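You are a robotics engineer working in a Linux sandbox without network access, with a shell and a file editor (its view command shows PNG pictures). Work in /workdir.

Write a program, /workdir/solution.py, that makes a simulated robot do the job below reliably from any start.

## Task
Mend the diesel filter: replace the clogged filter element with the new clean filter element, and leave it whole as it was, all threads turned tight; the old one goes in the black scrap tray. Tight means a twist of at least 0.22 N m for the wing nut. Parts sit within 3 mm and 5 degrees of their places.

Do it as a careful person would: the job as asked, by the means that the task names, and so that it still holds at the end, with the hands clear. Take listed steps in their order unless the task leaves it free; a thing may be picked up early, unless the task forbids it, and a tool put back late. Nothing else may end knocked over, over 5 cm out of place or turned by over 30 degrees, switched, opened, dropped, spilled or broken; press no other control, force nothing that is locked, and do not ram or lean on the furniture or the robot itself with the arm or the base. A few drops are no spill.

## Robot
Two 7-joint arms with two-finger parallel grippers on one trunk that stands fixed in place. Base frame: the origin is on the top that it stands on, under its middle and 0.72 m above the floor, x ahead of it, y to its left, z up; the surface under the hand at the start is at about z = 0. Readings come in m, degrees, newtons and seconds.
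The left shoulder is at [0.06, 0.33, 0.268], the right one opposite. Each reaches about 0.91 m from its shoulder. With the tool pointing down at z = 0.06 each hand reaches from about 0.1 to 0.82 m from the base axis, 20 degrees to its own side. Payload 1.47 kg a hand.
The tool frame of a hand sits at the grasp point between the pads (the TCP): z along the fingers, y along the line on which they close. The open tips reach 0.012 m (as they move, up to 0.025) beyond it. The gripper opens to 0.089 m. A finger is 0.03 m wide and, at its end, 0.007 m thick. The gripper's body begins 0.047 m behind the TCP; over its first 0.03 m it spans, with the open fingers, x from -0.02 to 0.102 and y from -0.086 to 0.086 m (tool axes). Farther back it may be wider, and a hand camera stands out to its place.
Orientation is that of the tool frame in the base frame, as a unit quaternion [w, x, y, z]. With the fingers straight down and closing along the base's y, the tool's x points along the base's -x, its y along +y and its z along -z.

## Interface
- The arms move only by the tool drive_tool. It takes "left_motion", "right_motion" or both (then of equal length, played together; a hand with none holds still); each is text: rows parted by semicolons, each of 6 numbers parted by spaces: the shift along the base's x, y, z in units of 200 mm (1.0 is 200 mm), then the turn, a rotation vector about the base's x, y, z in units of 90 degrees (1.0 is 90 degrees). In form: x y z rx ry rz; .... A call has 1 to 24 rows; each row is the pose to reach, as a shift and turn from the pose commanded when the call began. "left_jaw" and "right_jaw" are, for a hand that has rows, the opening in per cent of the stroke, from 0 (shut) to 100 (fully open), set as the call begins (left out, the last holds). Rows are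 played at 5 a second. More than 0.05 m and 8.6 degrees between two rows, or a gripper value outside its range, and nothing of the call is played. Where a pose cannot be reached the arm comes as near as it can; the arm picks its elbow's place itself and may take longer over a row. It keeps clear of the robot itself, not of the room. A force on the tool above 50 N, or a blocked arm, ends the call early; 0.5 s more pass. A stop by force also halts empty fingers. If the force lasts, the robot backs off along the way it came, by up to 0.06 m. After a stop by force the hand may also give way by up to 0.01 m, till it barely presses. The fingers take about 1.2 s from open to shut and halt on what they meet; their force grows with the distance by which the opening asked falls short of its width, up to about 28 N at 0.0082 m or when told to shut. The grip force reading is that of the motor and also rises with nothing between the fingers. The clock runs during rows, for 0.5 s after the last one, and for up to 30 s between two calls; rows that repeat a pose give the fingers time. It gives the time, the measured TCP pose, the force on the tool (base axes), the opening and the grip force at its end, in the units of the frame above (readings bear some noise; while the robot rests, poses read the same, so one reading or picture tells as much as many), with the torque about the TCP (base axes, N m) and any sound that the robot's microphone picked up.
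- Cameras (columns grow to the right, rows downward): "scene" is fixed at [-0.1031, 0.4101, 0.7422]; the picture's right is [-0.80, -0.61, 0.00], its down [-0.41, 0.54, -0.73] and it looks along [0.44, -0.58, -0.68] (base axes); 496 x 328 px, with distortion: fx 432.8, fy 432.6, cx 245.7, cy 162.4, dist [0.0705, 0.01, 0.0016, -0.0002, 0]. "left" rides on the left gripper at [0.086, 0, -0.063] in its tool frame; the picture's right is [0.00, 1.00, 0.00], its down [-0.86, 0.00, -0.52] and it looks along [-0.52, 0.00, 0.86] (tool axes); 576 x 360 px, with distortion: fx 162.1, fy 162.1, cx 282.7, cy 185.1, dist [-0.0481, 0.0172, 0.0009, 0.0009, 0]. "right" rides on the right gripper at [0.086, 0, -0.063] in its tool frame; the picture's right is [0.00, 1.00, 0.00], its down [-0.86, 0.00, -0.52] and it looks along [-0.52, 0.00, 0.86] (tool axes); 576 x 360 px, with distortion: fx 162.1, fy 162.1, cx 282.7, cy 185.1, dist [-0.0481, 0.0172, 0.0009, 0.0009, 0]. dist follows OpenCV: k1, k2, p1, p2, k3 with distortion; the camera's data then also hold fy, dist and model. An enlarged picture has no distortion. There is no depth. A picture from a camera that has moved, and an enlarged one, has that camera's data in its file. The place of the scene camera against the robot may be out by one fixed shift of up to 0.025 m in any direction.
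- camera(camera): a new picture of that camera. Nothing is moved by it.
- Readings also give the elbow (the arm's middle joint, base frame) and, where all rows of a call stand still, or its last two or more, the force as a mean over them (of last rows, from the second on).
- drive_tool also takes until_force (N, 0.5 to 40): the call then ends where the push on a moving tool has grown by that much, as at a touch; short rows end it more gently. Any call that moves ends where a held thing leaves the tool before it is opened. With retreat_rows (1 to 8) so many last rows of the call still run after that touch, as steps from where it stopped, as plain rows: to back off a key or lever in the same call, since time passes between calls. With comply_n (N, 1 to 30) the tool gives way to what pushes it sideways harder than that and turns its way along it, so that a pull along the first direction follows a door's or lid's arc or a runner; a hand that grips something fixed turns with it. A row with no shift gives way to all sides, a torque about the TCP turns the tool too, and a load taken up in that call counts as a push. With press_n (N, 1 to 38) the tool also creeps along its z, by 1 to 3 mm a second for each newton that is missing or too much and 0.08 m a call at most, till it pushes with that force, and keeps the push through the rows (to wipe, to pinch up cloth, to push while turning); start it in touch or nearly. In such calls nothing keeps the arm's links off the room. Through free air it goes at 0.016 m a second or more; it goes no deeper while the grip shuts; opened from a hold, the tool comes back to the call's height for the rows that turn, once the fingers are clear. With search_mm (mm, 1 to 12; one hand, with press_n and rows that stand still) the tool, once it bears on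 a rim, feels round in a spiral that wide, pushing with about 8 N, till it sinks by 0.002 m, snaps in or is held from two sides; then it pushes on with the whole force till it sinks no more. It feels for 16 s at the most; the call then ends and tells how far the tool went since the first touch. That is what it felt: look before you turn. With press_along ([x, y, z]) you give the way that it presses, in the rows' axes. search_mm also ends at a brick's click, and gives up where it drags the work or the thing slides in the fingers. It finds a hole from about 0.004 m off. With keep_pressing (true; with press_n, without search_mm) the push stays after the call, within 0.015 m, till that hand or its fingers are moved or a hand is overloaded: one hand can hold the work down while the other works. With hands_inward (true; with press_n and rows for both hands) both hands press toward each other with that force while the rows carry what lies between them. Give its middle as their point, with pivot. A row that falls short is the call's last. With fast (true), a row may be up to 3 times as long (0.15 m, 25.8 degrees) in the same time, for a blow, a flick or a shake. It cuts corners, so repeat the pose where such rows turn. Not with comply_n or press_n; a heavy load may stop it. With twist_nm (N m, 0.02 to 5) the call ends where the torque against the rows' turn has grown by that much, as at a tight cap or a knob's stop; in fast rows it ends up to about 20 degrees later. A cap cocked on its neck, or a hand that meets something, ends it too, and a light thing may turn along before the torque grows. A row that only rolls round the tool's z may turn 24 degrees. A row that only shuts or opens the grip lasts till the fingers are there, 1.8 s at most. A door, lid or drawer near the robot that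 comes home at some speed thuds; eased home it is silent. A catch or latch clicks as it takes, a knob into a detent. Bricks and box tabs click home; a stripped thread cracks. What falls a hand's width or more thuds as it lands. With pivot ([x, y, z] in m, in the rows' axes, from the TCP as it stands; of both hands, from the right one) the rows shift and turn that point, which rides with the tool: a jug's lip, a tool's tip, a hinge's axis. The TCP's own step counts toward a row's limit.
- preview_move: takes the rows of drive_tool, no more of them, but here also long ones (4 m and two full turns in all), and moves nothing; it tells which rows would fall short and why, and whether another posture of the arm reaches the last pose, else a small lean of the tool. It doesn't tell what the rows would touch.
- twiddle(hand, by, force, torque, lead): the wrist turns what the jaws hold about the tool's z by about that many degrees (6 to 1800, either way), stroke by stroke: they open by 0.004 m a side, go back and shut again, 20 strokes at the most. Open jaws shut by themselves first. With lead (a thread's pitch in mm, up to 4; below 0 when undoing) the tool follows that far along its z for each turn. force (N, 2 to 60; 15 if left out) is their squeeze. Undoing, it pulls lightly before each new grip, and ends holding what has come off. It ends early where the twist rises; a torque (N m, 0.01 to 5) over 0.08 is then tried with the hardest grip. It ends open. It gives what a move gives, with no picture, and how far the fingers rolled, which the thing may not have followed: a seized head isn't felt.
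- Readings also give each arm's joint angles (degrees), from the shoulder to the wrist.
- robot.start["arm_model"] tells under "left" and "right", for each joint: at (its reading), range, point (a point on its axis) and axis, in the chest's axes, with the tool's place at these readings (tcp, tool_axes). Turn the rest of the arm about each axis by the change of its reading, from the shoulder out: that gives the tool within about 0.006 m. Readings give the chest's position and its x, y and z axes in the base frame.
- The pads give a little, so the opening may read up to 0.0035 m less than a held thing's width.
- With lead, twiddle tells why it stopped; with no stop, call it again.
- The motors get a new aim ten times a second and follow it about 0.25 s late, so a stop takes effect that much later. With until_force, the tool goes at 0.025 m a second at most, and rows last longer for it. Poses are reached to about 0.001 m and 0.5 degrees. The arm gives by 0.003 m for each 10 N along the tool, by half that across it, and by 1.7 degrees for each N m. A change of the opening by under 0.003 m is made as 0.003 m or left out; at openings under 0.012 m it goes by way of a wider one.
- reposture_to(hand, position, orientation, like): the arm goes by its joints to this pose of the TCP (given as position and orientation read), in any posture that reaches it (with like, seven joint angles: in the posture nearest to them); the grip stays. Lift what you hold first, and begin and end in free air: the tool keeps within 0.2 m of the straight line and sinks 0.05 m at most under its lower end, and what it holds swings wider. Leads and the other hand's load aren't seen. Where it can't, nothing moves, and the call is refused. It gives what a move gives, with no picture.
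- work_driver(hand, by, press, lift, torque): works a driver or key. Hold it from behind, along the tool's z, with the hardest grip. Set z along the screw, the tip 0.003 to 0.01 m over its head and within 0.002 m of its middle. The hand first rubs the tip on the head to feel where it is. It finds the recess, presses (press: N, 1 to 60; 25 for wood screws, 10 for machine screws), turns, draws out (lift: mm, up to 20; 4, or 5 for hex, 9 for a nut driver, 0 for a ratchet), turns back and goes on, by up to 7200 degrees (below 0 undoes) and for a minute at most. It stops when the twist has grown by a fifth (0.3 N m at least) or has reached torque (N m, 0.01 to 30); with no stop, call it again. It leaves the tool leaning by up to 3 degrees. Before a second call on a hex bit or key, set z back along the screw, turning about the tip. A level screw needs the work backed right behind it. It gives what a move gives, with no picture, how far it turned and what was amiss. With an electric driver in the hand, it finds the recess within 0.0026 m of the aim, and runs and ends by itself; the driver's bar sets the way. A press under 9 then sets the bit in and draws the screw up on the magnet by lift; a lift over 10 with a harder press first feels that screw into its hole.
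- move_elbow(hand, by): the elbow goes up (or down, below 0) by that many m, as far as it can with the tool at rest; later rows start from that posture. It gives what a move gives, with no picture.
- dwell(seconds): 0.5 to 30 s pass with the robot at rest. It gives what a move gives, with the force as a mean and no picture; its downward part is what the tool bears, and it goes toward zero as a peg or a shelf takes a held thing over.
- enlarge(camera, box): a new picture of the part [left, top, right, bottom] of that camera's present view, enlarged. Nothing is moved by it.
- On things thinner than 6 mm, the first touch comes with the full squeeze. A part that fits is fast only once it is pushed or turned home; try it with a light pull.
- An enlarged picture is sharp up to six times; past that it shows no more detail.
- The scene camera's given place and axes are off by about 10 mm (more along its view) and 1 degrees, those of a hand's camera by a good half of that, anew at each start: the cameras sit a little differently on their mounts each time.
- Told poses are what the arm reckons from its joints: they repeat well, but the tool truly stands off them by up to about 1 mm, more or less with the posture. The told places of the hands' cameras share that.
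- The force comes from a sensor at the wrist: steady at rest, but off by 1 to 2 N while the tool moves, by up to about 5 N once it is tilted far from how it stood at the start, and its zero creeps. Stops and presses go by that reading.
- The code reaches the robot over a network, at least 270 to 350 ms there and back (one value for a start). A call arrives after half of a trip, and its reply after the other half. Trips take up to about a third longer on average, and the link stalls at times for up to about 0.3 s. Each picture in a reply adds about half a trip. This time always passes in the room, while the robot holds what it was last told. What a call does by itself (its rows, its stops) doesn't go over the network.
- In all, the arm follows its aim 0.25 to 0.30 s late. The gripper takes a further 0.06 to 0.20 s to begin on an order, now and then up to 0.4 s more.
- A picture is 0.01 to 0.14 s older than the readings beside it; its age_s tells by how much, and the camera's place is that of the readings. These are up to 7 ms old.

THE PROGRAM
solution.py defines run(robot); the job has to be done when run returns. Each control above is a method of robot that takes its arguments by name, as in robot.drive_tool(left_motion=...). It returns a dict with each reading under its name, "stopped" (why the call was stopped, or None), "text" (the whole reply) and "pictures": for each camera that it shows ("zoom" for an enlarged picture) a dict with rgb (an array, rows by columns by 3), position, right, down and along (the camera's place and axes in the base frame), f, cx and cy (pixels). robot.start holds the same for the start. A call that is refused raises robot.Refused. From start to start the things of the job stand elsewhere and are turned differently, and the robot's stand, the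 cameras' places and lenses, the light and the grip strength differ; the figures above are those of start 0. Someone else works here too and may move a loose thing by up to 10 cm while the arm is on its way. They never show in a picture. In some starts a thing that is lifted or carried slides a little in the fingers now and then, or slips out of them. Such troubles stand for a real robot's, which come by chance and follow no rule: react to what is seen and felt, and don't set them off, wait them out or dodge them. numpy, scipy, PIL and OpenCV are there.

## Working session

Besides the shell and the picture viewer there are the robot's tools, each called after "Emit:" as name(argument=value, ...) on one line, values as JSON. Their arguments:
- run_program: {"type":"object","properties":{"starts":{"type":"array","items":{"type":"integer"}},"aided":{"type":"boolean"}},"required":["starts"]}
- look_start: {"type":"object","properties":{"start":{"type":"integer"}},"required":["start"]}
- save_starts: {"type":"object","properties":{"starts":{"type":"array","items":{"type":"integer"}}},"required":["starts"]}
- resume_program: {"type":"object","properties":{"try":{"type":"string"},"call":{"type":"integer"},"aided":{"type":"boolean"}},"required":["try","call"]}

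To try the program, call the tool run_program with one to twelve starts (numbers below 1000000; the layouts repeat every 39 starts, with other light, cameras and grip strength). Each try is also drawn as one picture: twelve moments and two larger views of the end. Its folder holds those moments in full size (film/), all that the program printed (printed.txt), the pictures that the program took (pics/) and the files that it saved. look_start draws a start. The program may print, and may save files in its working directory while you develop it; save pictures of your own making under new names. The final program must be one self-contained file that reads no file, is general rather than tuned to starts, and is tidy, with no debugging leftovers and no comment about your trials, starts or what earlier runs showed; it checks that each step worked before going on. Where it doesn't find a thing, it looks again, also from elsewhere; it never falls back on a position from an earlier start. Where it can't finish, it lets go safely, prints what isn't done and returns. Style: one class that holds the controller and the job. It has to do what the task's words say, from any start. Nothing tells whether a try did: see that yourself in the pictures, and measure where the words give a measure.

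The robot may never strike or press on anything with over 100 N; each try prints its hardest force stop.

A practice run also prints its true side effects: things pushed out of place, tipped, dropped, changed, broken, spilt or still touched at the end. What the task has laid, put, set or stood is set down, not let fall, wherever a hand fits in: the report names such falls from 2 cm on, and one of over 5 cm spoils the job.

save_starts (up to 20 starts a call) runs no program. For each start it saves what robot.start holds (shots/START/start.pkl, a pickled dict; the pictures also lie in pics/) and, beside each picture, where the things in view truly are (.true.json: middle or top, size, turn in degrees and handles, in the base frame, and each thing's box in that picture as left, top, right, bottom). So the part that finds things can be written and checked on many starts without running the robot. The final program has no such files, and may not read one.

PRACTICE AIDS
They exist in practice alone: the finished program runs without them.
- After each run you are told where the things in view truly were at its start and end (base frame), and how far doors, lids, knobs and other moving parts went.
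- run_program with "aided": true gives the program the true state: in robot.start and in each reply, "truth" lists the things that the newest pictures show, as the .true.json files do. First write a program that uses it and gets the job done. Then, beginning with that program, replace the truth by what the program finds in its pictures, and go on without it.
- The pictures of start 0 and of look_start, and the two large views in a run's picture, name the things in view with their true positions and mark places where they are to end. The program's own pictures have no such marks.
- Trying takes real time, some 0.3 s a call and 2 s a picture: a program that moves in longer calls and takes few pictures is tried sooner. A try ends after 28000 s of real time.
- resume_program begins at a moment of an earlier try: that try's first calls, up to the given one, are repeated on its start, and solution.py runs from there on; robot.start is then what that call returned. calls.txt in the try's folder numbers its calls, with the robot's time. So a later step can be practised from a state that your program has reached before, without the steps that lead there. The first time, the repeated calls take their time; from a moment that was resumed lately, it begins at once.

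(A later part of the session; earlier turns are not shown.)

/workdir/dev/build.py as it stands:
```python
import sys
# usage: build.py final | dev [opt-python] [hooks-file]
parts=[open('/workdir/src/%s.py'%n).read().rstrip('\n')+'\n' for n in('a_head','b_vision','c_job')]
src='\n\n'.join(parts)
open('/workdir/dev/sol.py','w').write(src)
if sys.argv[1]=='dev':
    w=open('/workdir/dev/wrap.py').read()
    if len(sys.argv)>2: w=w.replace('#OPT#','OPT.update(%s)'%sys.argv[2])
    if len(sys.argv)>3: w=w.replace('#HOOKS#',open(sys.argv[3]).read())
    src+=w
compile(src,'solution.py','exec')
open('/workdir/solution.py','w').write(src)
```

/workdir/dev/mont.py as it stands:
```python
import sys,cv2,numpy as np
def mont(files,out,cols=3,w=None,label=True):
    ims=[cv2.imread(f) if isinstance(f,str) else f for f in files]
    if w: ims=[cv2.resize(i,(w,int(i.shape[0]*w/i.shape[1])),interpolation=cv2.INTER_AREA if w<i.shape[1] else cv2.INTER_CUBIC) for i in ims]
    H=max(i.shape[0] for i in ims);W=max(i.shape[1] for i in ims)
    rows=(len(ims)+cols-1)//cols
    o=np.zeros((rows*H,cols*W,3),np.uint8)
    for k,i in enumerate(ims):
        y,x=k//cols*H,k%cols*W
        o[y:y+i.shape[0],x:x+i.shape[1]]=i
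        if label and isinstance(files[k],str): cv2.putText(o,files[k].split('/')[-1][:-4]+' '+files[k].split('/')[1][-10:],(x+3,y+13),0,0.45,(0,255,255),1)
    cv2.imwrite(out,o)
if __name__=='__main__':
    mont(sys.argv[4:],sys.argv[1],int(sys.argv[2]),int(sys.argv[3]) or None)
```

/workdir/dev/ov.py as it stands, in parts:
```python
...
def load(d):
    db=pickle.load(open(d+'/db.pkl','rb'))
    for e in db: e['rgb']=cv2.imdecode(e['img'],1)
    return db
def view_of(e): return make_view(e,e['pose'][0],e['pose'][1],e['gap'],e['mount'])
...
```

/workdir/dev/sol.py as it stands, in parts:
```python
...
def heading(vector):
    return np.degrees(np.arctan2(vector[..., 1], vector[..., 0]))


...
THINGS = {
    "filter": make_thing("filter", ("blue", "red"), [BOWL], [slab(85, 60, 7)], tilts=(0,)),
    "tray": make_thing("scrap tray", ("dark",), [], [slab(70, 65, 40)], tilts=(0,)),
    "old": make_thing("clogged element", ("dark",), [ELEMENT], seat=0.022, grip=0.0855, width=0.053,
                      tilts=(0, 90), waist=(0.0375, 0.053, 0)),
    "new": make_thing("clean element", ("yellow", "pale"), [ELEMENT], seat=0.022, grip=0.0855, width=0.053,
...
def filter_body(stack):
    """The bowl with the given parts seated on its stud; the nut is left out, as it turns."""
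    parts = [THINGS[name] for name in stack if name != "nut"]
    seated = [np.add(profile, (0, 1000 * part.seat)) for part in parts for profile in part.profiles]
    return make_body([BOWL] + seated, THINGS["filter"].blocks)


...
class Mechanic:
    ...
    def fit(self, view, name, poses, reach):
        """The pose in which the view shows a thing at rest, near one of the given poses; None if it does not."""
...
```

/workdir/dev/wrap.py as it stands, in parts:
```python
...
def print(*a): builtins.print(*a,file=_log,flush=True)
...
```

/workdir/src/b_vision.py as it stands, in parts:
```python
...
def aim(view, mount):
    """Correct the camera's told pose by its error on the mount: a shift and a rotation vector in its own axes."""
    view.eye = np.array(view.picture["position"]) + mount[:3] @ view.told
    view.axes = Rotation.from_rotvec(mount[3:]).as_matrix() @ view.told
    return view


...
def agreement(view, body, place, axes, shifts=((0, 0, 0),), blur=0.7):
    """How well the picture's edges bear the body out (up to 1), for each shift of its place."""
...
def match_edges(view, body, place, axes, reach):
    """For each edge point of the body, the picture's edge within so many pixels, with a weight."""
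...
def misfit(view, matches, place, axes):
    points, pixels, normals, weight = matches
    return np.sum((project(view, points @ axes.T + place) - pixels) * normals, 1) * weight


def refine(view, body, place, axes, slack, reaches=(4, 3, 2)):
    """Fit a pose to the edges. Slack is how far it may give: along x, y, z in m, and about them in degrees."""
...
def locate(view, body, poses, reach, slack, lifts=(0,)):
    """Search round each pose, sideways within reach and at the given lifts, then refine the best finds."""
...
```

```bash
cd /workdir && for s in 0 2 14 23 30; do echo == $s; grep -v POSTURE runs/016_start$s/log.txt | sed -n '/unscrew_nut/,/set_aside/p' | awk '/set_aside/{exit} {print}' | grep -v "filter ok" | tail -16 | cut -c1-150; done; for d in runs/015_*; do echo == $d;  grep -v POSTURE $d/log.txt | awk '/unscrew_nut/{f=1} /set_aside/{exit} f{print}' | grep -v "filter ok" | tail -10 | cut -c1-150; done
```

```text
== 0
 235 #135     wind 178 False p=[197.3 2.1 167.2] yaw=-22 roll=-90 tilt=-0 F=[ 2.  -2.   0.3] Tz=-0.02 gap=17.9 j3=14
 236 #136     feel 4 to z 175.2 TOUCH p=[197.3 2.2 167.2] yaw=-22 roll=-90 tilt=-0 F=[ 0.4 -0.5  0. ] Tz=0.02 gap=17.9 j3=14
 240 #139     fit[27] nut ok s=0.56 c=0.78 [196.5 3.3 140.9] y155 t0 err=[-0.5 0.3 0.4] tilt=0
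 248 #144     shut p=[195.9 3.0 167.3] yaw=-205 roll=93 tilt=0 F=[-0.7 -2.   0.1] Tz=0.00 gap=17.9 j3=40
 251 #145     wind 183 False p=[197.7 2.2 167.8] yaw=-22 roll=-90 tilt=-0 F=[ 2.2 -4.6  0.5] Tz=-0.03 gap=17.9 j3=13
 252 #146     feel 4 to z 175.8 TOUCH p=[197.7 2.2 167.8] yaw=-22 roll=-90 tilt=-0 F=[ 1.2 -2.8  0.1] Tz=0.02 gap=17.9 j3=14
 256 #149     fit[28] nut ok s=0.45 c=0.78 [196.4 3.4 141.6] y158 t0 err=[-0.6 0.4 0.1] tilt=0
 260 #151     shut p=[196.0 2.9 167.5] yaw=-202 roll=90 tilt=0 F=[-0.7 -2.3 -0.1] Tz=-0.01 gap=17.9 j3=40
 263 #152     wind 180 False p=[197.5 2.1 168.2] yaw=-22 roll=-90 tilt=0 F=[ 2.7 -4.3  0.7] Tz=-0.04 gap=17.9 j3=14
 264 #153     feel 4 to z 176.2 TOUCH p=[197.5 2.2 168.2] yaw=-22 roll=-90 tilt=-0 F=[ 1.4 -3.2  0.3] Tz=0.00 gap=17.9 j3=14
 269 #156     fit[29] nut ok s=0.48 c=0.77 [196.3 3.6 142.2] y157 t0 err=[-0.7 0.6 -0.3] tilt=0
 278 #162     shut p=[196.1 2.9 167.7] yaw=-203 roll=91 tilt=0 F=[-0.4 -2.8  0.6] Tz=0.00 gap=17.9 j3=41
 281 #163     wind 181 False p=[197.3 2.6 168.7] yaw=-22 roll=-90 tilt=-0 F=[ 1.3 -2.7  0.3] Tz=0.00 gap=17.9 j3=14
 282 #164     feel 4 to z 176.7 free p=[196.4 3.9 177.5] yaw=-22 roll=-90 tilt=-0 F=[ 0.5 -0.1 -0.1] Tz=0.00 gap=17.9 j3=14
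 282 #165     fit[30] nut ok s=0.50 c=0.79 [195.3 4.7 152.0] y-22 t0 err=[-0.7 0.8 0.5] tilt=0
 282 #165     load [1.4 0.3 25.5]
== 2
 208 #120     wind 182 False p=[135.3 -160.2 167.6] yaw=-24 roll=-90 tilt=-0 F=[-3.7 -2.5  1.9] Tz=-0.03 gap=18.1 j3=-5
 210 #121     feel 4 to z 175.6 TOUCH p=[135.3 -160.3 167.6] yaw=-24 roll=-90 tilt=-0 F=[-0.3 -0.2  0. ] Tz=0.02 gap=18.1 j3=-5
 214 #124     fit[25] nut ok s=0.59 c=0.76 [136.0 -159.8 141.2] y157 t0 err=[1.0 0.2 -0.3] tilt=0
 218 #126     shut p=[135.7 -160.4 167.7] yaw=-202 roll=88 tilt=0 F=[-0.7 -1.3  0.1] Tz=0.01 gap=18.1 j3=34
 221 #127     wind 178 False p=[135.2 -160.1 168.1] yaw=-24 roll=-90 tilt=0 F=[-3.5 -3.8  1.7] Tz=-0.03 gap=18.1 j3=-5
 222 #128     feel 4 to z 176.1 TOUCH p=[135.2 -160.2 168.1] yaw=-24 roll=-90 tilt=0 F=[-0.5 -1.4  0.1] Tz=0.05 gap=18.1 j3=-5
 226 #131     fit[26] nut ok s=0.51 c=0.76 [135.9 -160.0 141.8] y156 t0 err=[0.9 -0.0 0.3] tilt=0
 231 #133     shut p=[135.7 -160.4 167.8] yaw=-204 roll=90 tilt=-0 F=[-2.9 -3.2  0.8] Tz=0.00 gap=18.1 j3=33
 233 #134     wind 180 False p=[135.3 -160.2 168.4] yaw=-24 roll=-90 tilt=-0 F=[-5.1 -0.2  0.3] Tz=-0.03 gap=18.1 j3=-5
 234 #135     feel 4 to z 176.4 TOUCH p=[135.2 -160.4 168.5] yaw=-24 roll=-90 tilt=-0 F=[-0.4 -0.6 -0.1] Tz=0.01 gap=18.1 j3=-5
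 239 #138     fit[27] nut ok s=0.55 c=0.76 [135.7 -159.9 142.7] y156 t0 err=[-0.3 0.1 0.2] tilt=0
 248 #144     shut p=[134.8 -160.0 169.3] yaw=-204 roll=90 tilt=-0 F=[-0.5 -1.9  0.1] Tz=0.03 gap=18.1 j3=34
 251 #145     wind 180 False p=[135.9 -160.3 169.8] yaw=-24 roll=-90 tilt=-0 F=[ 3.1 -3.1  0. ] Tz=0.01 gap=18.1 j3=-5
 253 #146     feel 4 to z 177.8 free p=[135.6 -160.2 176.2] yaw=-24 roll=-90 tilt=-0 F=[ 3.6 -2.2 -2.2] Tz=0.01 gap=18.1 j3=-5
 253 #147     fit[28] nut ok s=0.53 c=0.80 [135.7 -159.3 149.6] y-25 t0 err=[0.7 0.7 0.1] tilt=0
 253 #147     load [0.4 0.9 26.6]
== 14
 230 #124     wind 180 False p=[277.4 111.7 167.6] yaw=-26 roll=-90 tilt=0 F=[ 2.2  0.2 -0.2] Tz=-0.04 gap=17.9 j3=36
 231 #125     feel 4 to z 175.6 TOUCH p=[277.4 111.7 167.6] yaw=-26 roll=-90 tilt=0 F=[ 0.9 -0.2 -0.1] Tz=0.00 gap=17.9 j3=36
 236 #128     fit[25] nut ok s=0.61 c=0.80 [277.2 113.0 141.3] y154 t0 err=[0.2 1.0 -0.2] tilt=0
 242 #132     shut p=[277.1 112.2 167.8] yaw=-206 roll=90 tilt=0 F=[-1.  -2.5  0.4] Tz=-0.01 gap=17.9 j3=22
 245 #133     wind 180 False p=[277.2 112.1 168.4] yaw=-26 roll=-90 tilt=-0 F=[-0.3 -3.1  0.5] Tz=-0.04 gap=17.9 j3=37
 247 #134     feel 4 to z 176.4 TOUCH p=[277.2 112.2 168.4] yaw=-26 roll=-90 tilt=-0 F=[-0.3 -4.1 -0.2] Tz=-0.02 gap=17.9 j3=37
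 252 #137     fit[26] nut ok s=0.54 c=0.79 [277.1 113.2 141.9] y153 t0 err=[0.1 1.2 -0.6] tilt=0
 261 #143     shut p=[275.7 112.7 168.1] yaw=-206 roll=91 tilt=-0 F=[-1.4 -3.5  1.5] Tz=-0.02 gap=17.9 j3=22
 264 #144     wind 181 False p=[278.3 112.0 168.4] yaw=-26 roll=-90 tilt=-0 F=[ 2.7 -3.5  0.4] Tz=-0.01 gap=17.9 j3=37
 266 #145     feel 4 to z 176.4 TOUCH p=[278.1 112.2 171.1] yaw=-26 roll=-90 tilt=-0 F=[ 2.3 -2.   0.4] Tz=-0.01 gap=17.9 j3=38
 270 #148     fit[27] nut ok s=0.48 c=0.78 [277.1 112.9 141.9] y136 t0 err=[0.1 -0.1 -0.6] tilt=0
 276 #151     shut p=[276.6 112.7 168.5] yaw=-224 roll=108 tilt=-0 F=[-1.  -0.2  0.1] Tz=-0.02 gap=17.9 j3=22
 279 #152     wind 198 False p=[276.2 112.1 166.6] yaw=-27 roll=-89 tilt=0 F=[-0.7  0.3 -2. ] Tz=-0.68 gap=17.5 j3=38
 280 #153     feel 4 to z 174.6 free p=[276.4 113.0 177.5] yaw=-26 roll=-90 tilt=-0 F=[ 0.3  0.  -0.8] Tz=-0.01 gap=16.8 j3=38
 280 #154     fit[28] nut NO s=0.18 c=0.94 [279.3 112.6 150.9] y-24 t0 err=[3.3 -0.4 -2.6] tilt=0
 280 #154     load [0.2 -0.6 26.6]
== 23
 236 #126     wind 181 False p=[327.6 -162.4 167.6] yaw=-58 roll=-90 tilt=-0 F=[ 0.5  0.9 -2.4] Tz=0.03 gap=18.1 j3=-11
 237 #127     feel 4 to z 175.6 TOUCH p=[327.6 -162.4 167.6] yaw=-58 roll=-90 tilt=-0 F=[-1.3 -0.3  0.5] Tz=0.01 gap=18.1 j3=-11
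 242 #130     fit[24] nut ok s=0.54 c=0.66 [327.8 -162.6 141.4] y-57 t0 err=[0.8 -0.6 -0.1] tilt=0
 252 #136     shut p=[328.2 -163.0 167.8] yaw=-237 roll=89 tilt=-0 F=[-2.7 -0.9  0.7] Tz=-0.01 gap=18.1 j3=22
 255 #137     wind 179 False p=[327.0 -161.4 168.7] yaw=-58 roll=-90 tilt=0 F=[-4.4  4.7  1.8] Tz=-0.05 gap=18.1 j3=-11
 256 #138     feel 4 to z 176.7 TOUCH p=[326.9 -161.4 168.7] yaw=-57 roll=-90 tilt=0 F=[-2.3  3.   1.1] Tz=-0.04 gap=18.1 j3=-11
 261 #141     fit[25] nut ok s=0.56 c=0.67 [328.0 -162.8 142.0] y-57 t0 err=[1.0 -0.8 0.5] tilt=0
 267 #144     shut p=[328.1 -163.0 168.5] yaw=-237 roll=89 tilt=0 F=[0.5 0.9 0.5] Tz=-0.02 gap=18.1 j3=22
 270 #145     wind 179 False p=[327.0 -161.2 169.0] yaw=-58 roll=-90 tilt=0 F=[0.  4.2 1. ] Tz=-0.05 gap=18.1 j3=-11
 271 #146     feel 4 to z 177.0 TOUCH p=[327.0 -161.2 169.0] yaw=-58 roll=-90 tilt=0 F=[-1.7  2.7  1.4] Tz=-0.01 gap=18.1 j3=-11
 276 #149     fit[26] nut ok s=0.57 c=0.67 [327.7 -162.7 142.5] y-59 t0 err=[0.7 -0.7 0.0] tilt=0
 286 #155     shut p=[328.1 -162.7 169.6] yaw=-239 roll=91 tilt=-0 F=[-0.9  0.3  0.2] Tz=-0.02 gap=18.1 j3=22
 289 #156     wind 181 False p=[327.0 -162.1 169.5] yaw=-58 roll=-90 tilt=-0 F=[-2.2  2.6  1.9] Tz=-0.02 gap=18.1 j3=-11
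 291 #157     feel 4 to z 177.5 free p=[327.5 -162.1 176.7] yaw=-58 roll=-90 tilt=0 F=[-1.6  3.5 -1.6] Tz=-0.02 gap=18.1 j3=-11
 291 #158     fit[27] nut ok s=0.57 c=0.79 [328.8 -164.4 149.6] y123 t0 err=[0.8 -1.4 0.1] tilt=0
 291 #158     load [-2.6 -0.3 27.1]
== 30
 204 #112     wind 179 False p=[205.2 11.4 167.5] yaw=-23 roll=-90 tilt=0 F=[0.  0.1 0.7] Tz=-0.01 gap=18.0 j3=14
 205 #113     feel 4 to z 175.5 TOUCH p=[205.2 11.4 167.5] yaw=-23 roll=-90 tilt=0 F=[-0.2  0.   0.2] Tz=0.02 gap=18.0 j3=14
 209 #116     fit[25] nut ok s=0.65 c=0.63 [205.0 11.1 140.7] y157 t0 err=[-1.0 0.1 0.2] tilt=0
 214 #118     shut p=[205.0 11.5 167.5] yaw=-202 roll=89 tilt=0 F=[0.5 1.8 0.4] Tz=0.01 gap=18.0 j3=38
 216 #119     wind 179 False p=[205.6 11.3 168.2] yaw=-23 roll=-90 tilt=0 F=[0.7 0.6 0.1] Tz=0.00 gap=18.0 j3=14
 218 #120     feel 4 to z 176.2 TOUCH p=[205.6 11.3 168.2] yaw=-23 roll=-90 tilt=0 F=[0.1 0.4 0.1] Tz=0.00 gap=18.0 j3=14
 222 #123     fit[26] nut ok s=0.65 c=0.62 [205.0 11.3 141.4] y156 t0 err=[-1.0 0.3 -0.1] tilt=0
 228 #126     shut p=[204.8 11.6 168.1] yaw=-204 roll=91 tilt=-0 F=[0.2 2.6 0.4] Tz=-0.01 gap=18.0 j3=39
 230 #127     wind 181 False p=[205.7 11.3 168.7] yaw=-23 roll=-91 tilt=-0 F=[ 2.   2.4 -0.1] Tz=-0.04 gap=18.0 j3=15
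 232 #128     feel 4 to z 176.7 TOUCH p=[205.5 11.2 168.7] yaw=-22 roll=-91 tilt=-0 F=[-0.2 -0.2  0.2] Tz=0.03 gap=18.0 j3=15
 236 #131     fit[27] nut ok s=0.63 c=0.60 [204.7 11.1 141.9] y157 t0 err=[-1.3 0.1 -0.6] tilt=0
 241 #133     shut p=[205.3 11.4 169.0] yaw=-202 roll=89 tilt=0 F=[0.3 1.3 0.1] Tz=0.01 gap=18.0 j3=39
 243 #134     wind 179 False p=[205.1 10.9 169.6] yaw=-23 roll=-90 tilt=0 F=[0.4 0.9 0.1] Tz=-0.01 gap=18.0 j3=14
 245 #135     feel 4 to z 177.6 free p=[204.9 10.7 177.1] yaw=-23 roll=-90 tilt=-0 F=[ 0.2  0.4 -0.6] Tz=-0.01 gap=18.0 j3=14
 245 #136     fit[28] nut ok s=0.59 c=0.90 [204.7 9.8 150.0] y-24 t0 err=[-0.3 -0.2 -0.5] tilt=1
 245 #136     load [-0.2 -0.8 27.1]
== runs/015_start0
 244 #146     fit[26] nut ok s=0.61 c=0.77 [196.4 3.3 141.7] y157 t0 err=[-0.6 1.3 0.2] tilt=0
 252 #151     shut p=[196.5 2.6 168.1] yaw=-203 roll=91 tilt=0 F=[-0.7 -1.5  0.2] Tz=0.00 gap=17.9 j3=41
 255 #152     wind 181 False p=[196.7 2.5 168.7] yaw=-22 roll=-90 tilt=-0 F=[-1.4 -4.8  1. ] Tz=-0.03 gap=17.9 j3=14
 256 #153     feel 4 to z 176.7 TOUCH p=[196.7 2.4 168.7] yaw=-22 roll=-90 tilt=0 F=[-0.2 -1.6  0.1] Tz=0.00 gap=17.9 j3=14
 261 #156     fit[27] nut ok s=0.58 c=0.77 [196.2 3.1 142.2] y157 t0 err=[-0.8 1.1 -0.3] tilt=0
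 265 #158     shut p=[196.1 2.7 168.2] yaw=-203 roll=91 tilt=0 F=[-0.9 -2.4  0.5] Tz=0.00 gap=17.9 j3=41
 268 #159     wind 181 False p=[197.0 2.7 168.9] yaw=-22 roll=-90 tilt=0 F=[ 1.4 -2.7  0.4] Tz=0.00 gap=17.9 j3=14
 270 #160     feel 4 to z 176.9 free p=[197.2 2.9 177.4] yaw=-22 roll=-90 tilt=0 F=[ 0.4 -0.2 -0.2] Tz=-0.01 gap=17.9 j3=14
 270 #161     fit[28] nut ok s=0.43 c=0.78 [196.0 3.9 151.4] y-22 t0 err=[-1.0 0.9 0.9] tilt=0
 270 #161     load [1.4 0.5 26.0]
== runs/015_start9
 255 #142     fit[24] nut ok s=0.65 c=0.79 [176.5 5.6 141.4] y161 t0 err=[-0.5 0.6 -0.1] tilt=0
 263 #147     shut p=[177.3 5.5 167.8] yaw=-199 roll=89 tilt=0 F=[-0.4 -0.3  0.2] Tz=0.01 gap=18.0 j3=42
 266 #148     wind 179 False p=[176.9 5.5 168.1] yaw=-19 roll=-90 tilt=-0 F=[0.3 0.3 0.6] Tz=0.01 gap=18.0 j3=14
 267 #149     feel 4 to z 176.1 TOUCH p=[176.9 5.5 168.1] yaw=-19 roll=-90 tilt=-0 F=[0.6 0.6 0. ] Tz=0.04 gap=18.0 j3=14
 272 #152     fit[25] nut ok s=0.65 c=0.77 [176.2 5.7 142.1] y160 t0 err=[-0.8 0.7 -0.4] tilt=0
 280 #157     shut p=[175.8 5.7 167.6] yaw=-200 roll=91 tilt=-0 F=[-0.8 -1.5  0. ] Tz=0.01 gap=18.0 j3=42
 283 #158     wind 181 False p=[177.8 5.2 168.9] yaw=-19 roll=-90 tilt=0 F=[ 4.7 -1.8  0.1] Tz=0.01 gap=18.0 j3=14
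 285 #159     feel 4 to z 176.9 free p=[177.4 5.4 175.1] yaw=-19 roll=-90 tilt=0 F=[ 3.7 -2.5 -3. ] Tz=0.00 gap=18.0 j3=14
 285 #160     fit[26] nut ok s=0.59 c=0.81 [175.7 5.6 149.6] y-20 t0 err=[-1.3 -0.4 0.1] tilt=0
 285 #160     load [1.6 -0.2 25.5]
```

```bash
cd /workdir && grep -v POSTURE runs/016_start0/log.txt | awk '/tighten_nut/{c++} c==1{print}' | grep -v "filter ok" | head -75 | cut -c1-150; cat dev/aided.py | sed -n '/def unscrew/,/def put/p' | head -80
```

```text
 625 #370 tighten_nut
 625 #370    easiest right [196.1 3.9 161.5] roll -2 merit 35
 628 #373    fit[68] nut ok s=0.47 c=0.68 [196.2 3.7 143.0] y160 t0 err=[-0.8 0.7 0.5] tilt=0
 636 #375    feel 3 to z 169.5 free p=[196.0 3.6 169.7] yaw=-21 roll=-92 tilt=-0 F=[ 0.5 -0.6 -0.1] Tz=-0.01 gap=58.0 j3=36
 638 #376    shut p=[195.7 3.0 169.5] yaw=-21 roll=-92 tilt=-0 F=[-0.3 -3.   0.3] Tz=-0.01 gap=17.9 j3=36
 644 #377    wind -180 False p=[197.3 2.2 168.8] yaw=-201 roll=89 tilt=0 F=[ 3.3 -4.3  1.7] Tz=0.03 gap=17.9 j3=64
 649 #380    fit[69] nut ok s=0.42 c=0.75 [195.9 3.5 142.5] y160 t0 err=[-1.1 0.5 1.0] tilt=0
 653 #382    shut p=[195.2 3.2 168.9] yaw=-20 roll=-92 tilt=-0 F=[-0.5 -2.7 -0.3] Tz=0.00 gap=17.9 j3=35
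 659 #383    wind -180 False p=[197.8 1.9 168.2] yaw=-200 roll=88 tilt=0 F=[ 6.6 -4.7  0.7] Tz=0.03 gap=17.9 j3=64
 664 #386    fit[70] nut ok s=0.43 c=0.75 [196.1 3.7 142.1] y160 t0 err=[-0.9 0.7 0.6] tilt=0
 668 #388    shut p=[196.1 2.7 168.4] yaw=-20 roll=-92 tilt=-0 F=[ 0.4 -3.   0.4] Tz=0.00 gap=17.9 j3=36
 673 #389    wind -180 False p=[197.4 2.3 167.8] yaw=-200 roll=88 tilt=0 F=[ 2.9 -5.3  1.8] Tz=0.04 gap=17.9 j3=64
 678 #392    fit[71] nut ok s=0.43 c=0.76 [195.9 3.6 141.3] y160 t0 err=[-1.1 0.6 0.8] tilt=0
 684 #395    shut p=[195.8 3.1 167.5] yaw=-20 roll=-92 tilt=-0 F=[-0.4 -3.2 -0.1] Tz=0.00 gap=17.9 j3=35
 689 #396    wind -180 False p=[197.3 2.2 167.0] yaw=-200 roll=88 tilt=0 F=[ 3.8 -5.6  0.8] Tz=0.04 gap=17.9 j3=63
 694 #399    fit[72] nut ok s=0.37 c=0.75 [195.8 3.6 140.6] y160 t0 err=[-1.2 0.6 0.1] tilt=0
 698 #401    shut p=[195.4 3.2 167.0] yaw=-20 roll=-92 tilt=-0 F=[ 0.3 -2.1  0. ] Tz=0.01 gap=17.9 j3=35
 704 #402    wind -180 False p=[197.7 2.3 166.5] yaw=-200 roll=88 tilt=0 F=[ 5.4 -2.3  0. ] Tz=0.04 gap=17.9 j3=63
 709 #405    fit[73] nut ok s=0.41 c=0.76 [196.0 4.0 139.9] y160 t0 err=[-0.0 1.0 0.4] tilt=0
 713 #407    shut p=[196.1 3.2 166.1] yaw=-20 roll=-92 tilt=0 F=[-0.1 -3.7  0.3] Tz=0.01 gap=17.9 j3=34
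 719 #408    wind -180 False p=[197.3 2.3 165.1] yaw=-200 roll=88 tilt=0 F=[ 2.6 -5.5  1.2] Tz=0.05 gap=17.9 j3=63
 724 #411    fit[74] nut ok s=0.43 c=0.76 [196.0 3.5 139.7] y160 t0 err=[0.0 0.5 1.2] tilt=0
 733 #417    shut p=[195.9 2.8 165.8] yaw=-20 roll=-93 tilt=0 F=[-0.3 -2.1 -0.1] Tz=0.02 gap=17.9 j3=33
 738 #418    wind -180 False p=[197.3 2.6 165.0] yaw=-200 roll=88 tilt=1 F=[ 4.9 -2.2  0. ] Tz=0.05 gap=17.9 j3=64
 743 #421    fit[75] nut ok s=0.41 c=0.75 [195.9 3.8 138.9] y160 t0 err=[-0.1 0.8 0.4] tilt=0
 752 #427    shut p=[195.0 3.2 164.8] yaw=-20 roll=-92 tilt=-0 F=[-0.6 -2.7  0.1] Tz=0.00 gap=17.9 j3=34
 759 #428    wind -180 False p=[197.8 2.1 163.9] yaw=-200 roll=88 tilt=-0 F=[ 5.7 -2.6 -0.1] Tz=0.04 gap=17.9 j3=63
 764 #431    fit[76] nut ok s=0.39 c=0.75 [195.9 3.8 138.3] y160 t0 err=[-0.1 0.8 0.8] tilt=0
 773 #437    shut p=[195.8 3.2 164.4] yaw=-19 roll=-93 tilt=-0 F=[-0.2 -3.   0.2] Tz=0.00 gap=17.9 j3=32
 778 #438    wind -180 False p=[197.2 2.6 164.0] yaw=-200 roll=87 tilt=-0 F=[ 4.5 -5.1 -0.3] Tz=0.04 gap=17.9 j3=62
 784 #441    fit[77] nut ok s=0.35 c=0.72 [195.9 3.7 138.2] y160 t0 err=[-0.1 0.7 1.7] tilt=0
 792 #447    shut p=[196.5 2.7 164.6] yaw=-20 roll=-92 tilt=-0 F=[-0.2 -1.7 -0.4] Tz=0.01 gap=17.9 j3=33
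 798 #448    wind -180 False p=[196.8 2.8 164.0] yaw=-200 roll=88 tilt=-0 F=[ 2.  -3.5  1.3] Tz=0.03 gap=17.9 j3=62
 803 #451    fit[78] nut NO s=0.31 c=0.70 [196.0 3.7 137.4] y160 t0 err=[-0.0 0.7 0.9] tilt=0
```

```bash
cd /workdir && python3 dev/build.py dev && cat > dev/t7.py <<'E'
import sys; sys.path.insert(0,'/workdir/dev')
from ov import *
np.set_printoptions(precision=2,suppress=True,linewidth=200)
MECH={0:(196.7,2.3),9:(177.2,5.25),2:(135.15,-160.5),14:(277.05,111.95),23:(327.4,-162.0),30:(205.3,11.5)}
def calib2(views, body, place, axes, sc):
    fits = [locate(view, body, [(place, axes)], 0.02, (0.02, 0.02, 0.01, 1, 1, 6), (-0.008, 0, 0.008)) for view in views]
    poses = [(fit.place, fit.axes) for fit in fits]
    scale = np.array([0.005] * 3 + [0.01] * 3 + list(sc))
    def unpack(x):
        x=x*scale
        for view in views: aim(view, x[:6])
        return place + x[6:9], Rotation.from_rotvec(x[9:],degrees=True).as_matrix() @ axes
    def residuals(x, matches):
        pose = unpack(x)
        return np.concatenate([misfit(view, match, *pose) for view, match in zip(views, matches)] + [x])
    x = np.zeros(12)
    for reach in (3, 4, 3, 2):
        matches = [match_edges(view, body, *pose, reach) for view, pose in zip(views, poses)]
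        x = least_squares(residuals, x, args=(matches,), loss="cauchy", f_scale=reach / 3, max_nfev=25).x
        poses = [unpack(x)] * len(views)
    return x*scale,poses[0],[agreement(view, body, *poses[0])[0] for view in views]
for s,m in MECH.items():
    db=load('/workdir/runs/016_start%d'%s)
    es=[e for e in db if e['tag']=='calibrate_camera' and e['hand']==db[[i for i,e in enumerate(db) if e['tag']=='unscrew_nut'][0]]['hand']]
    un=[e for e in db if e['tag']=='unscrew_nut' and len(e['fits'])==2]
    _,pl,ax,_,_=un[0]['fits'][0]
    body=filter_body(es[0]['stack'])
    print('==',s,'mech',m,'vis',pl[:2]*1000,len(es))
    for sc in [(0.02,0.02,1e-6,1e-4,1e-4,10),(0.02,0.02,0.002,1,1,10)]:
        x,(p,a),scs=calib2([view_of(e) for e in es],body,pl,ax,sc)
        print(' mount',x[:6]*1000,'base',p*1000,'top',(p+a[:,2]*0.145)*1000,'d',(p+a[:,2]*0.145)[:2]*1000-m,np.array(scs))
        out=[]
        for e in un[2:8]:
            v=aim(view_of(e),x[:6]); _,np_,na,_,_=e['fits'][1]
            f=refine(v,THINGS['nut'].body,np_,na,(0.002,0.002,0.002,0,0,6),(6,4,3,2))
            out.append([*(f.place[:2]*1000-m),f.place[2]*1000-(e['truth']['wing nut']['centre'][2]*1000-11.5),f.score])
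        print('   nut free',np.mean(out,0),np.std(out,0))
E
python3 dev/t7.py
```

```text
== 0 mech (196.7, 2.3) vis [196.4    3.18] 6
 mount [3.48 4.12 1.42 3.22 2.12 1.34] base [196.42   3.05  -0.  ] top [196.42   3.05 145.  ] d [-0.28  0.75] [0.56 0.54 0.52 0.56 0.57 0.49]
   nut free [-0.52  0.69 -0.31  0.44] [0.09 0.27 0.41 0.11]
 mount [ 3.64 -3.24 13.71  2.84  2.33  2.62] base [196.34   3.18 -14.44] top [196.53   2.99 130.55] d [-0.17  0.69] [0.56 0.54 0.53 0.56 0.57 0.49]
   nut free [ 1.9  -0.43  1.89  0.08] [2.81 1.51 2.3  0.02]
== 9 mech (177.2, 5.25) vis [176.37   5.36] 6
 mount [ -1.68  -1.66   3.43 -12.48  -5.44   1.57] base [176.36   5.52   0.  ] top [176.36   5.52 145.  ] d [-0.84  0.27] [0.55 0.59 0.55 0.56 0.53 0.5 ]
   nut free [-1.73  0.71 -0.39  0.59] [0.13 0.19 0.35 0.02]
 mount [ -1.65  -1.7    3.51 -12.44  -5.33   1.66] base [176.33   5.52  -0.09] top [176.4    5.49 144.91] d [-0.8   0.24] [0.54 0.59 0.49 0.56 0.52 0.5 ]
   nut free [-1.75  0.69 -0.47  0.59] [0.14 0.19 0.35 0.02]
== 2 mech (135.15, -160.5) vis [ 135.7  -159.89] 6
 mount [-3.83  0.7  -8.47 -2.14  2.83  4.51] base [ 135.78 -159.74   -0.  ] top [ 135.78 -159.74  145.  ] d [0.63 0.76] [0.6  0.54 0.55 0.56 0.55 0.56]
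   nut free [-0.04  0.73 -0.24  0.55] [0.14 0.14 0.27 0.02]
 mount [-3.84  0.25 -7.74 -2.07  2.81  4.42] base [ 135.79 -159.75   -0.87] top [ 135.78 -159.73  144.13] d [0.63 0.77] [0.6  0.54 0.54 0.56 0.55 0.56]
   nut free [-0.03  0.73 -1.09  0.55] [0.14 0.13 0.29 0.02]
== 14 mech (277.05, 111.95) vis [277.55 112.16] 6
 mount [ -0.73   1.48 -14.13   4.44 -15.85 -12.17] base [277.51 112.5   -0.  ] top [277.51 112.5  145.  ] d [0.46 0.55] [0.55 0.52 0.52 0.56 0.53 0.52]
   nut free [ 0.15  0.95 -0.46  0.49] [0.09 0.14 0.37 0.04]
 mount [ -0.86   0.82 -14.59   7.55 -15.9  -12.8 ] base [277.29 112.33   0.52] top [277.65 112.93 145.52] d [0.6  0.98] [0.57 0.52 0.52 0.56 0.54 0.5 ]
   nut free [ 0.78  0.81 -0.03  0.49] [0.07 0.13 0.37 0.03]
== 23 mech (327.4, -162.0) vis [ 327.64 -162.64] 6
 mount [ 5.83 -1.64 -0.98 -1.56  2.52 -6.05] base [ 327.67 -162.78    0.  ] top [ 327.67 -162.78  145.  ] d [ 0.27 -0.78] [0.6  0.56 0.59 0.52 0.57 0.57]
   nut free [ 0.03 -0.18 -0.28  0.53] [0.07 0.1  0.23 0.02]
 mount [ 5.93 -1.56 -1.36 -0.98  2.98 -5.88] base [ 327.54 -162.79    0.4 ] top [ 327.74 -162.76  145.4 ] d [ 0.34 -0.76] [0.6  0.56 0.59 0.52 0.56 0.57]
   nut free [ 0.04 -0.3   0.16  0.53] [0.06 0.1  0.22 0.02]
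== 30 mech (205.3, 11.5) vis [204.92  11.38] 6
 mount [ 1.92 -3.66  6.6  -1.39 -2.29 -6.9 ] base [205.09  11.49  -0.  ] top [205.09  11.49 145.  ] d [-0.21 -0.01] [0.57 0.56 0.53 0.57 0.55 0.55]
   nut free [-0.08 -0.05  0.17  0.57] [0.09 0.11 0.37 0.02]
 mount [ 2.09 -9.19 15.95 -1.72 -1.63 -6.68] base [205.02  11.5  -10.94] top [205.15  11.41 134.06] d [-0.15 -0.09] [0.57 0.56 0.56 0.57 0.55 0.55]
   nut free [-2.26  0.88 -0.81  0.32] [1.42 0.66 1.6  0.03]
```

```bash
cd /workdir && cat > dev/t8.py <<'E'
import sys; sys.path.insert(0,'/workdir/dev')
from ov import *
np.set_printoptions(precision=2,suppress=True,linewidth=200)
for s in (0,9):
    db=load('/workdir/runs/016_start%d'%s)
    for i,e in list(enumerate(db))[8:72:2]:
        tcp,tool=e['pose']
        print(s,i,e['tag'][:12],(np.array(e['position'])-tcp)@tool*1000,'world',(np.array(e['position'])-tcp-tool@[0.086,0,-0.063])*1000,'yaw %.0f'%(heading(tool[:,1])-90),e['position'],tcp, e.get('age_s'))
E
python3 dev/t8.py | cut -c1-200
```

```text
0 8 survey [ 86.25   0.08 -61.95] world [ 0.25 -0.07 -1.06] yaw -180 [0.36 0.1  0.48] [0.27 0.1  0.42] 0.09
0 10 calibrate_ca [ 86.54  -0.01 -62.46] world [ 0.2   0.51 -0.54] yaw -113 [0.24 0.09 0.36] [0.2  0.01 0.3 ] 0.106
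0 12 calibrate_ca [ 85.4   -0.66 -62.43] world [-0.29  0.84 -0.57] yaw -203 [ 0.28 -0.03  0.27] [0.2  0.01 0.21] 0.083
0 14 calibrate_ca [ 86.86  -0.15 -62.27] world [-0.46  0.75 -0.72] yaw -68 [0.23 0.08 0.27] [ 0.26 -0.    0.2 ] 0.095
0 16 unscrew_nut [ 86.28  -0.33 -61.7 ] world [-0.22  0.38 -1.3 ] yaw -110 [0.23 0.08 0.27] [0.2  0.   0.21] 0.095
0 18 unscrew_nut [ 85.86  -0.33 -61.03] world [-0.    0.36 -1.97] yaw -202 [ 0.28 -0.03  0.22] [0.2  0.   0.16] 0.08
0 20 unscrew_nut [ 86.6    0.47 -62.4 ] world [ 0.37 -0.67 -0.6 ] yaw -202 [ 0.28 -0.03  0.23] [0.2  0.   0.16] 0.088
0 22 unscrew_nut [ 85.71  -0.41 -62.36] world [-0.11  0.49 -0.63] yaw -202 [ 0.28 -0.03  0.23] [0.2  0.   0.16] 0.077
0 24 unscrew_nut [ 85.74  -0.55 -62.34] world [-0.04  0.61 -0.66] yaw -202 [ 0.28 -0.03  0.23] [0.2  0.   0.17] 0.077
0 26 unscrew_nut [ 85.56  -0.28 -62.04] world [-0.3   0.42 -0.96] yaw -202 [ 0.28 -0.03  0.23] [0.2  0.   0.17] 0.092
0 28 unscrew_nut [ 85.79  -0.71 -62.6 ] world [ 0.07  0.73 -0.4 ] yaw -202 [ 0.28 -0.03  0.23] [0.2  0.   0.17] 0.103
0 30 unscrew_nut [ 86.59   0.41 -61.87] world [-0.39  0.6  -1.13] yaw -22 [0.12 0.04 0.24] [0.2  0.   0.18] 0.085
0 32 lift_from_st [ 86.33  -0.23 -62.14] world [-0.1   0.38 -0.86] yaw -110 [0.23 0.09 0.27] [0.2  0.   0.21] 0.1
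0 34 set_down [ 86.49  -0.3  -62.15] world [-0.01  0.58 -0.85] yaw -120 [0.46 0.18 0.21] [0.42 0.11 0.14] 0.106
0 36 lift_from_st [ 86.65  -0.75 -62.23] world [-0.48  0.87 -0.77] yaw -110 [0.23 0.08 0.19] [0.2  0.   0.13] 0.106
0 38 lift_from_st [ 86.59  -0.61 -62.  ] world [-0.37  0.76 -1.  ] yaw -110 [0.22 0.09 0.27] [0.2  0.   0.21] 0.082
0 40 set_in_tray [ 86.23  -0.61 -62.66] world [ 0.06  0.65 -0.34] yaw -165 [ 0.33 -0.25  0.33] [ 0.24 -0.28  0.27] 0.089
0 42 pick_up [ 86.64  -0.27 -62.63] world [-0.15  0.68 -0.36] yaw -100 [0.37 0.29 0.19] [0.35 0.21 0.13] 0.107
0 44 slip_on_stud [ 86.6    0.32 -62.29] world [-0.39  0.56 -0.71] yaw -27 [0.16 0.02 0.33] [ 0.24 -0.02  0.27] 0.102
0 46 slip_on_stud [ 86.58   0.15 -62.33] world [-0.45  0.4  -0.67] yaw -27 [0.12 0.04 0.17] [0.2  0.   0.11] 0.076
0 48 pick_up [ 86.57  -0.41 -62.46] world [-0.03  0.69 -0.54] yaw -123 [ 0.48 -0.06  0.14] [ 0.43 -0.13  0.07] 0.097
0 50 slip_on_stud [ 86.57  -0.6  -61.83] world [-0.24  0.79 -1.18] yaw -119 [0.22 0.04 0.28] [ 0.17 -0.04  0.22] 0.077
0 52 slip_on_stud [ 86.7   -0.3  -62.33] world [ 0.07  0.76 -0.68] yaw -119 [0.24 0.08 0.19] [0.2  0.   0.13] 0.107
0 54 pick_up [ 86.45  -0.52 -62.63] world [-0.14  0.68 -0.37] yaw -128 [0.47 0.18 0.21] [0.42 0.11 0.15] 0.101
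0 56 slip_on_stud [ 86.59  -0.33 -62.7 ] world [-0.02  0.67 -0.3 ] yaw -118 [0.22 0.04 0.35] [ 0.18 -0.04  0.28] 0.101
0 58 slip_on_stud [ 86.7   -0.21 -62.29] world [ 0.13  0.71 -0.71] yaw -117 [0.24 0.08 0.21] [0.2  0.   0.15] 0.106
0 60 pick_up [ 86.39  -0.58 -62.46] world [-0.08  0.69 -0.53] yaw -140 [0.47 0.05 0.13] [ 0.4  -0.01  0.07] 0.088
0 62 slip_on_stud [ 86.58   0.32 -62.47] world [-0.41  0.52 -0.53] yaw -22 [0.16 0.02 0.27] [ 0.24 -0.01  0.21] 0.092
0 64 slip_on_stud [ 86.57   0.28 -62.38] world [-0.42  0.47 -0.63] yaw -22 [0.12 0.04 0.24] [0.2  0.   0.18] 0.089
0 66 slip_on_stud [ 86.75   0.46 -62.28] world [-0.52  0.71 -0.73] yaw -22 [0.12 0.04 0.23] [0.2  0.   0.17] 0.081
0 68 tighten_nut [ 86.43  -0.4  -62.4 ] world [-0.22  0.54 -0.6 ] yaw -110 [0.23 0.09 0.27] [0.2 0.  0.2] 0.088
0 70 tighten_nut [ 86.55   0.67 -62.14] world [-0.29  0.82 -0.86] yaw -20 [0.11 0.03 0.23] [0.2  0.   0.17] 0.1
9 8 calibrate_ca [ 86.26  -0.67 -62.3 ] world [-0.56  0.45 -0.7 ] yaw -108 [0.12 0.08 0.28] [0.09 0.   0.22] 0.029
9 10 calibrate_ca [ 86.66  -0.59 -62.28] world [-0.37  0.81 -0.72] yaw -108 [0.19 0.09 0.27] [0.17 0.01 0.21] 0.029
9 12 calibrate_ca [ 87.1   -0.02 -61.77] world [-1.07  0.32 -1.22] yaw -18 [0.09 0.04 0.27] [0.17 0.01 0.21] 0.049
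9 14 unscrew_nut [ 85.15  -0.28 -62.1 ] world [-0.72  0.54 -0.89] yaw -199 [ 0.26 -0.02  0.22] [0.18 0.01 0.16] 0.034
9 16 unscrew_nut [ 85.29  -0.28 -62.23] world [-0.58  0.5  -0.77] yaw -199 [ 0.26 -0.02  0.22] [0.18 0.01 0.16] 0.039
9 18 unscrew_nut [ 85.48  -0.5  -61.96] world [-0.32  0.64 -1.04] yaw -200 [ 0.26 -0.02  0.23] [0.18 0.01 0.16] 0.032
9 20 unscrew_nut [ 85.18  -0.36 -62.41] world [-0.66  0.61 -0.59] yaw -199 [ 0.26 -0.02  0.23] [0.18 0.01 0.17] 0.052
9 22 unscrew_nut [ 85.46  -0.06 -62.34] world [-0.49  0.23 -0.67] yaw -199 [ 0.26 -0.02  0.23] [0.18 0.01 0.17] 0.049
9 24 unscrew_nut [ 85.41  -0.5  -61.93] world [-0.4   0.67 -1.06] yaw -199 [ 0.26 -0.02  0.23] [0.18 0.01 0.17] 0.053
9 26 unscrew_nut [ 85.43  -0.42 -62.36] world [-0.4   0.58 -0.64] yaw -199 [ 0.26 -0.02  0.23] [0.18 0.01 0.17] 0.041
9 28 set_down [ 86.23  -0.77 -62.14] world [-0.71  0.37 -0.86] yaw -100 [0.25 0.28 0.13] [0.24 0.2  0.07] 0.048
9 30 take_off [ 85.8   -0.53 -62.1 ] world [-0.2   0.53 -0.9 ] yaw -180 [ 0.39 -0.12  0.48] [ 0.3  -0.12  0.42] 0.038
9 32 recognise [ 85.8   -0.53 -62.1 ] world [-0.2   0.53 -0.9 ] yaw -180 [ 0.39 -0.12  0.48] [ 0.3  -0.12  0.42] 0.044
9 34 lift_from_st [ 86.47  -0.49 -61.96] world [-0.3   0.61 -1.04] yaw -110 [0.2  0.09 0.21] [0.17 0.01 0.15] 0.047
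9 36 lift_from_st [ 86.65  -0.45 -62.16] world [-0.21  0.77 -0.83] yaw -110 [0.2  0.09 0.27] [0.17 0.   0.2 ] 0.041
9 38 set_down [ 85.74  -0.37 -62.33] world [-0.37  0.26 -0.67] yaw -160 [ 0.5  -0.16  0.14] [ 0.42 -0.19  0.07] 0.047
9 40 calibrate_ca [ 86.77   0.31 -63.28] world [-0.04 -0.83  0.28] yaw -251 [ 0.26 -0.02  0.28] [0.23 0.06 0.22] 0.039
9 42 calibrate_ca [ 86.63   0.37 -63.18] world [-0.14 -0.72  0.18] yaw -251 [ 0.2  -0.08  0.27] [0.17 0.01 0.2 ] 0.036
9 44 calibrate_ca [ 85.71   0.45 -62.79] world [-0.12 -0.52 -0.21] yaw -161 [0.26 0.03 0.27] [0.17 0.01 0.2 ] 0.044
9 46 lift_from_st [ 86.73   0.27 -63.18] world [-0.01 -0.78  0.18] yaw -250 [ 0.2  -0.08  0.17] [0.17 0.   0.11] 0.036
9 48 set_down [ 86.76   0.88 -63.1 ] world [-0.08 -1.16  0.1 ] yaw -225 [ 0.13 -0.24  0.2 ] [ 0.07 -0.18  0.13] 0.031
```

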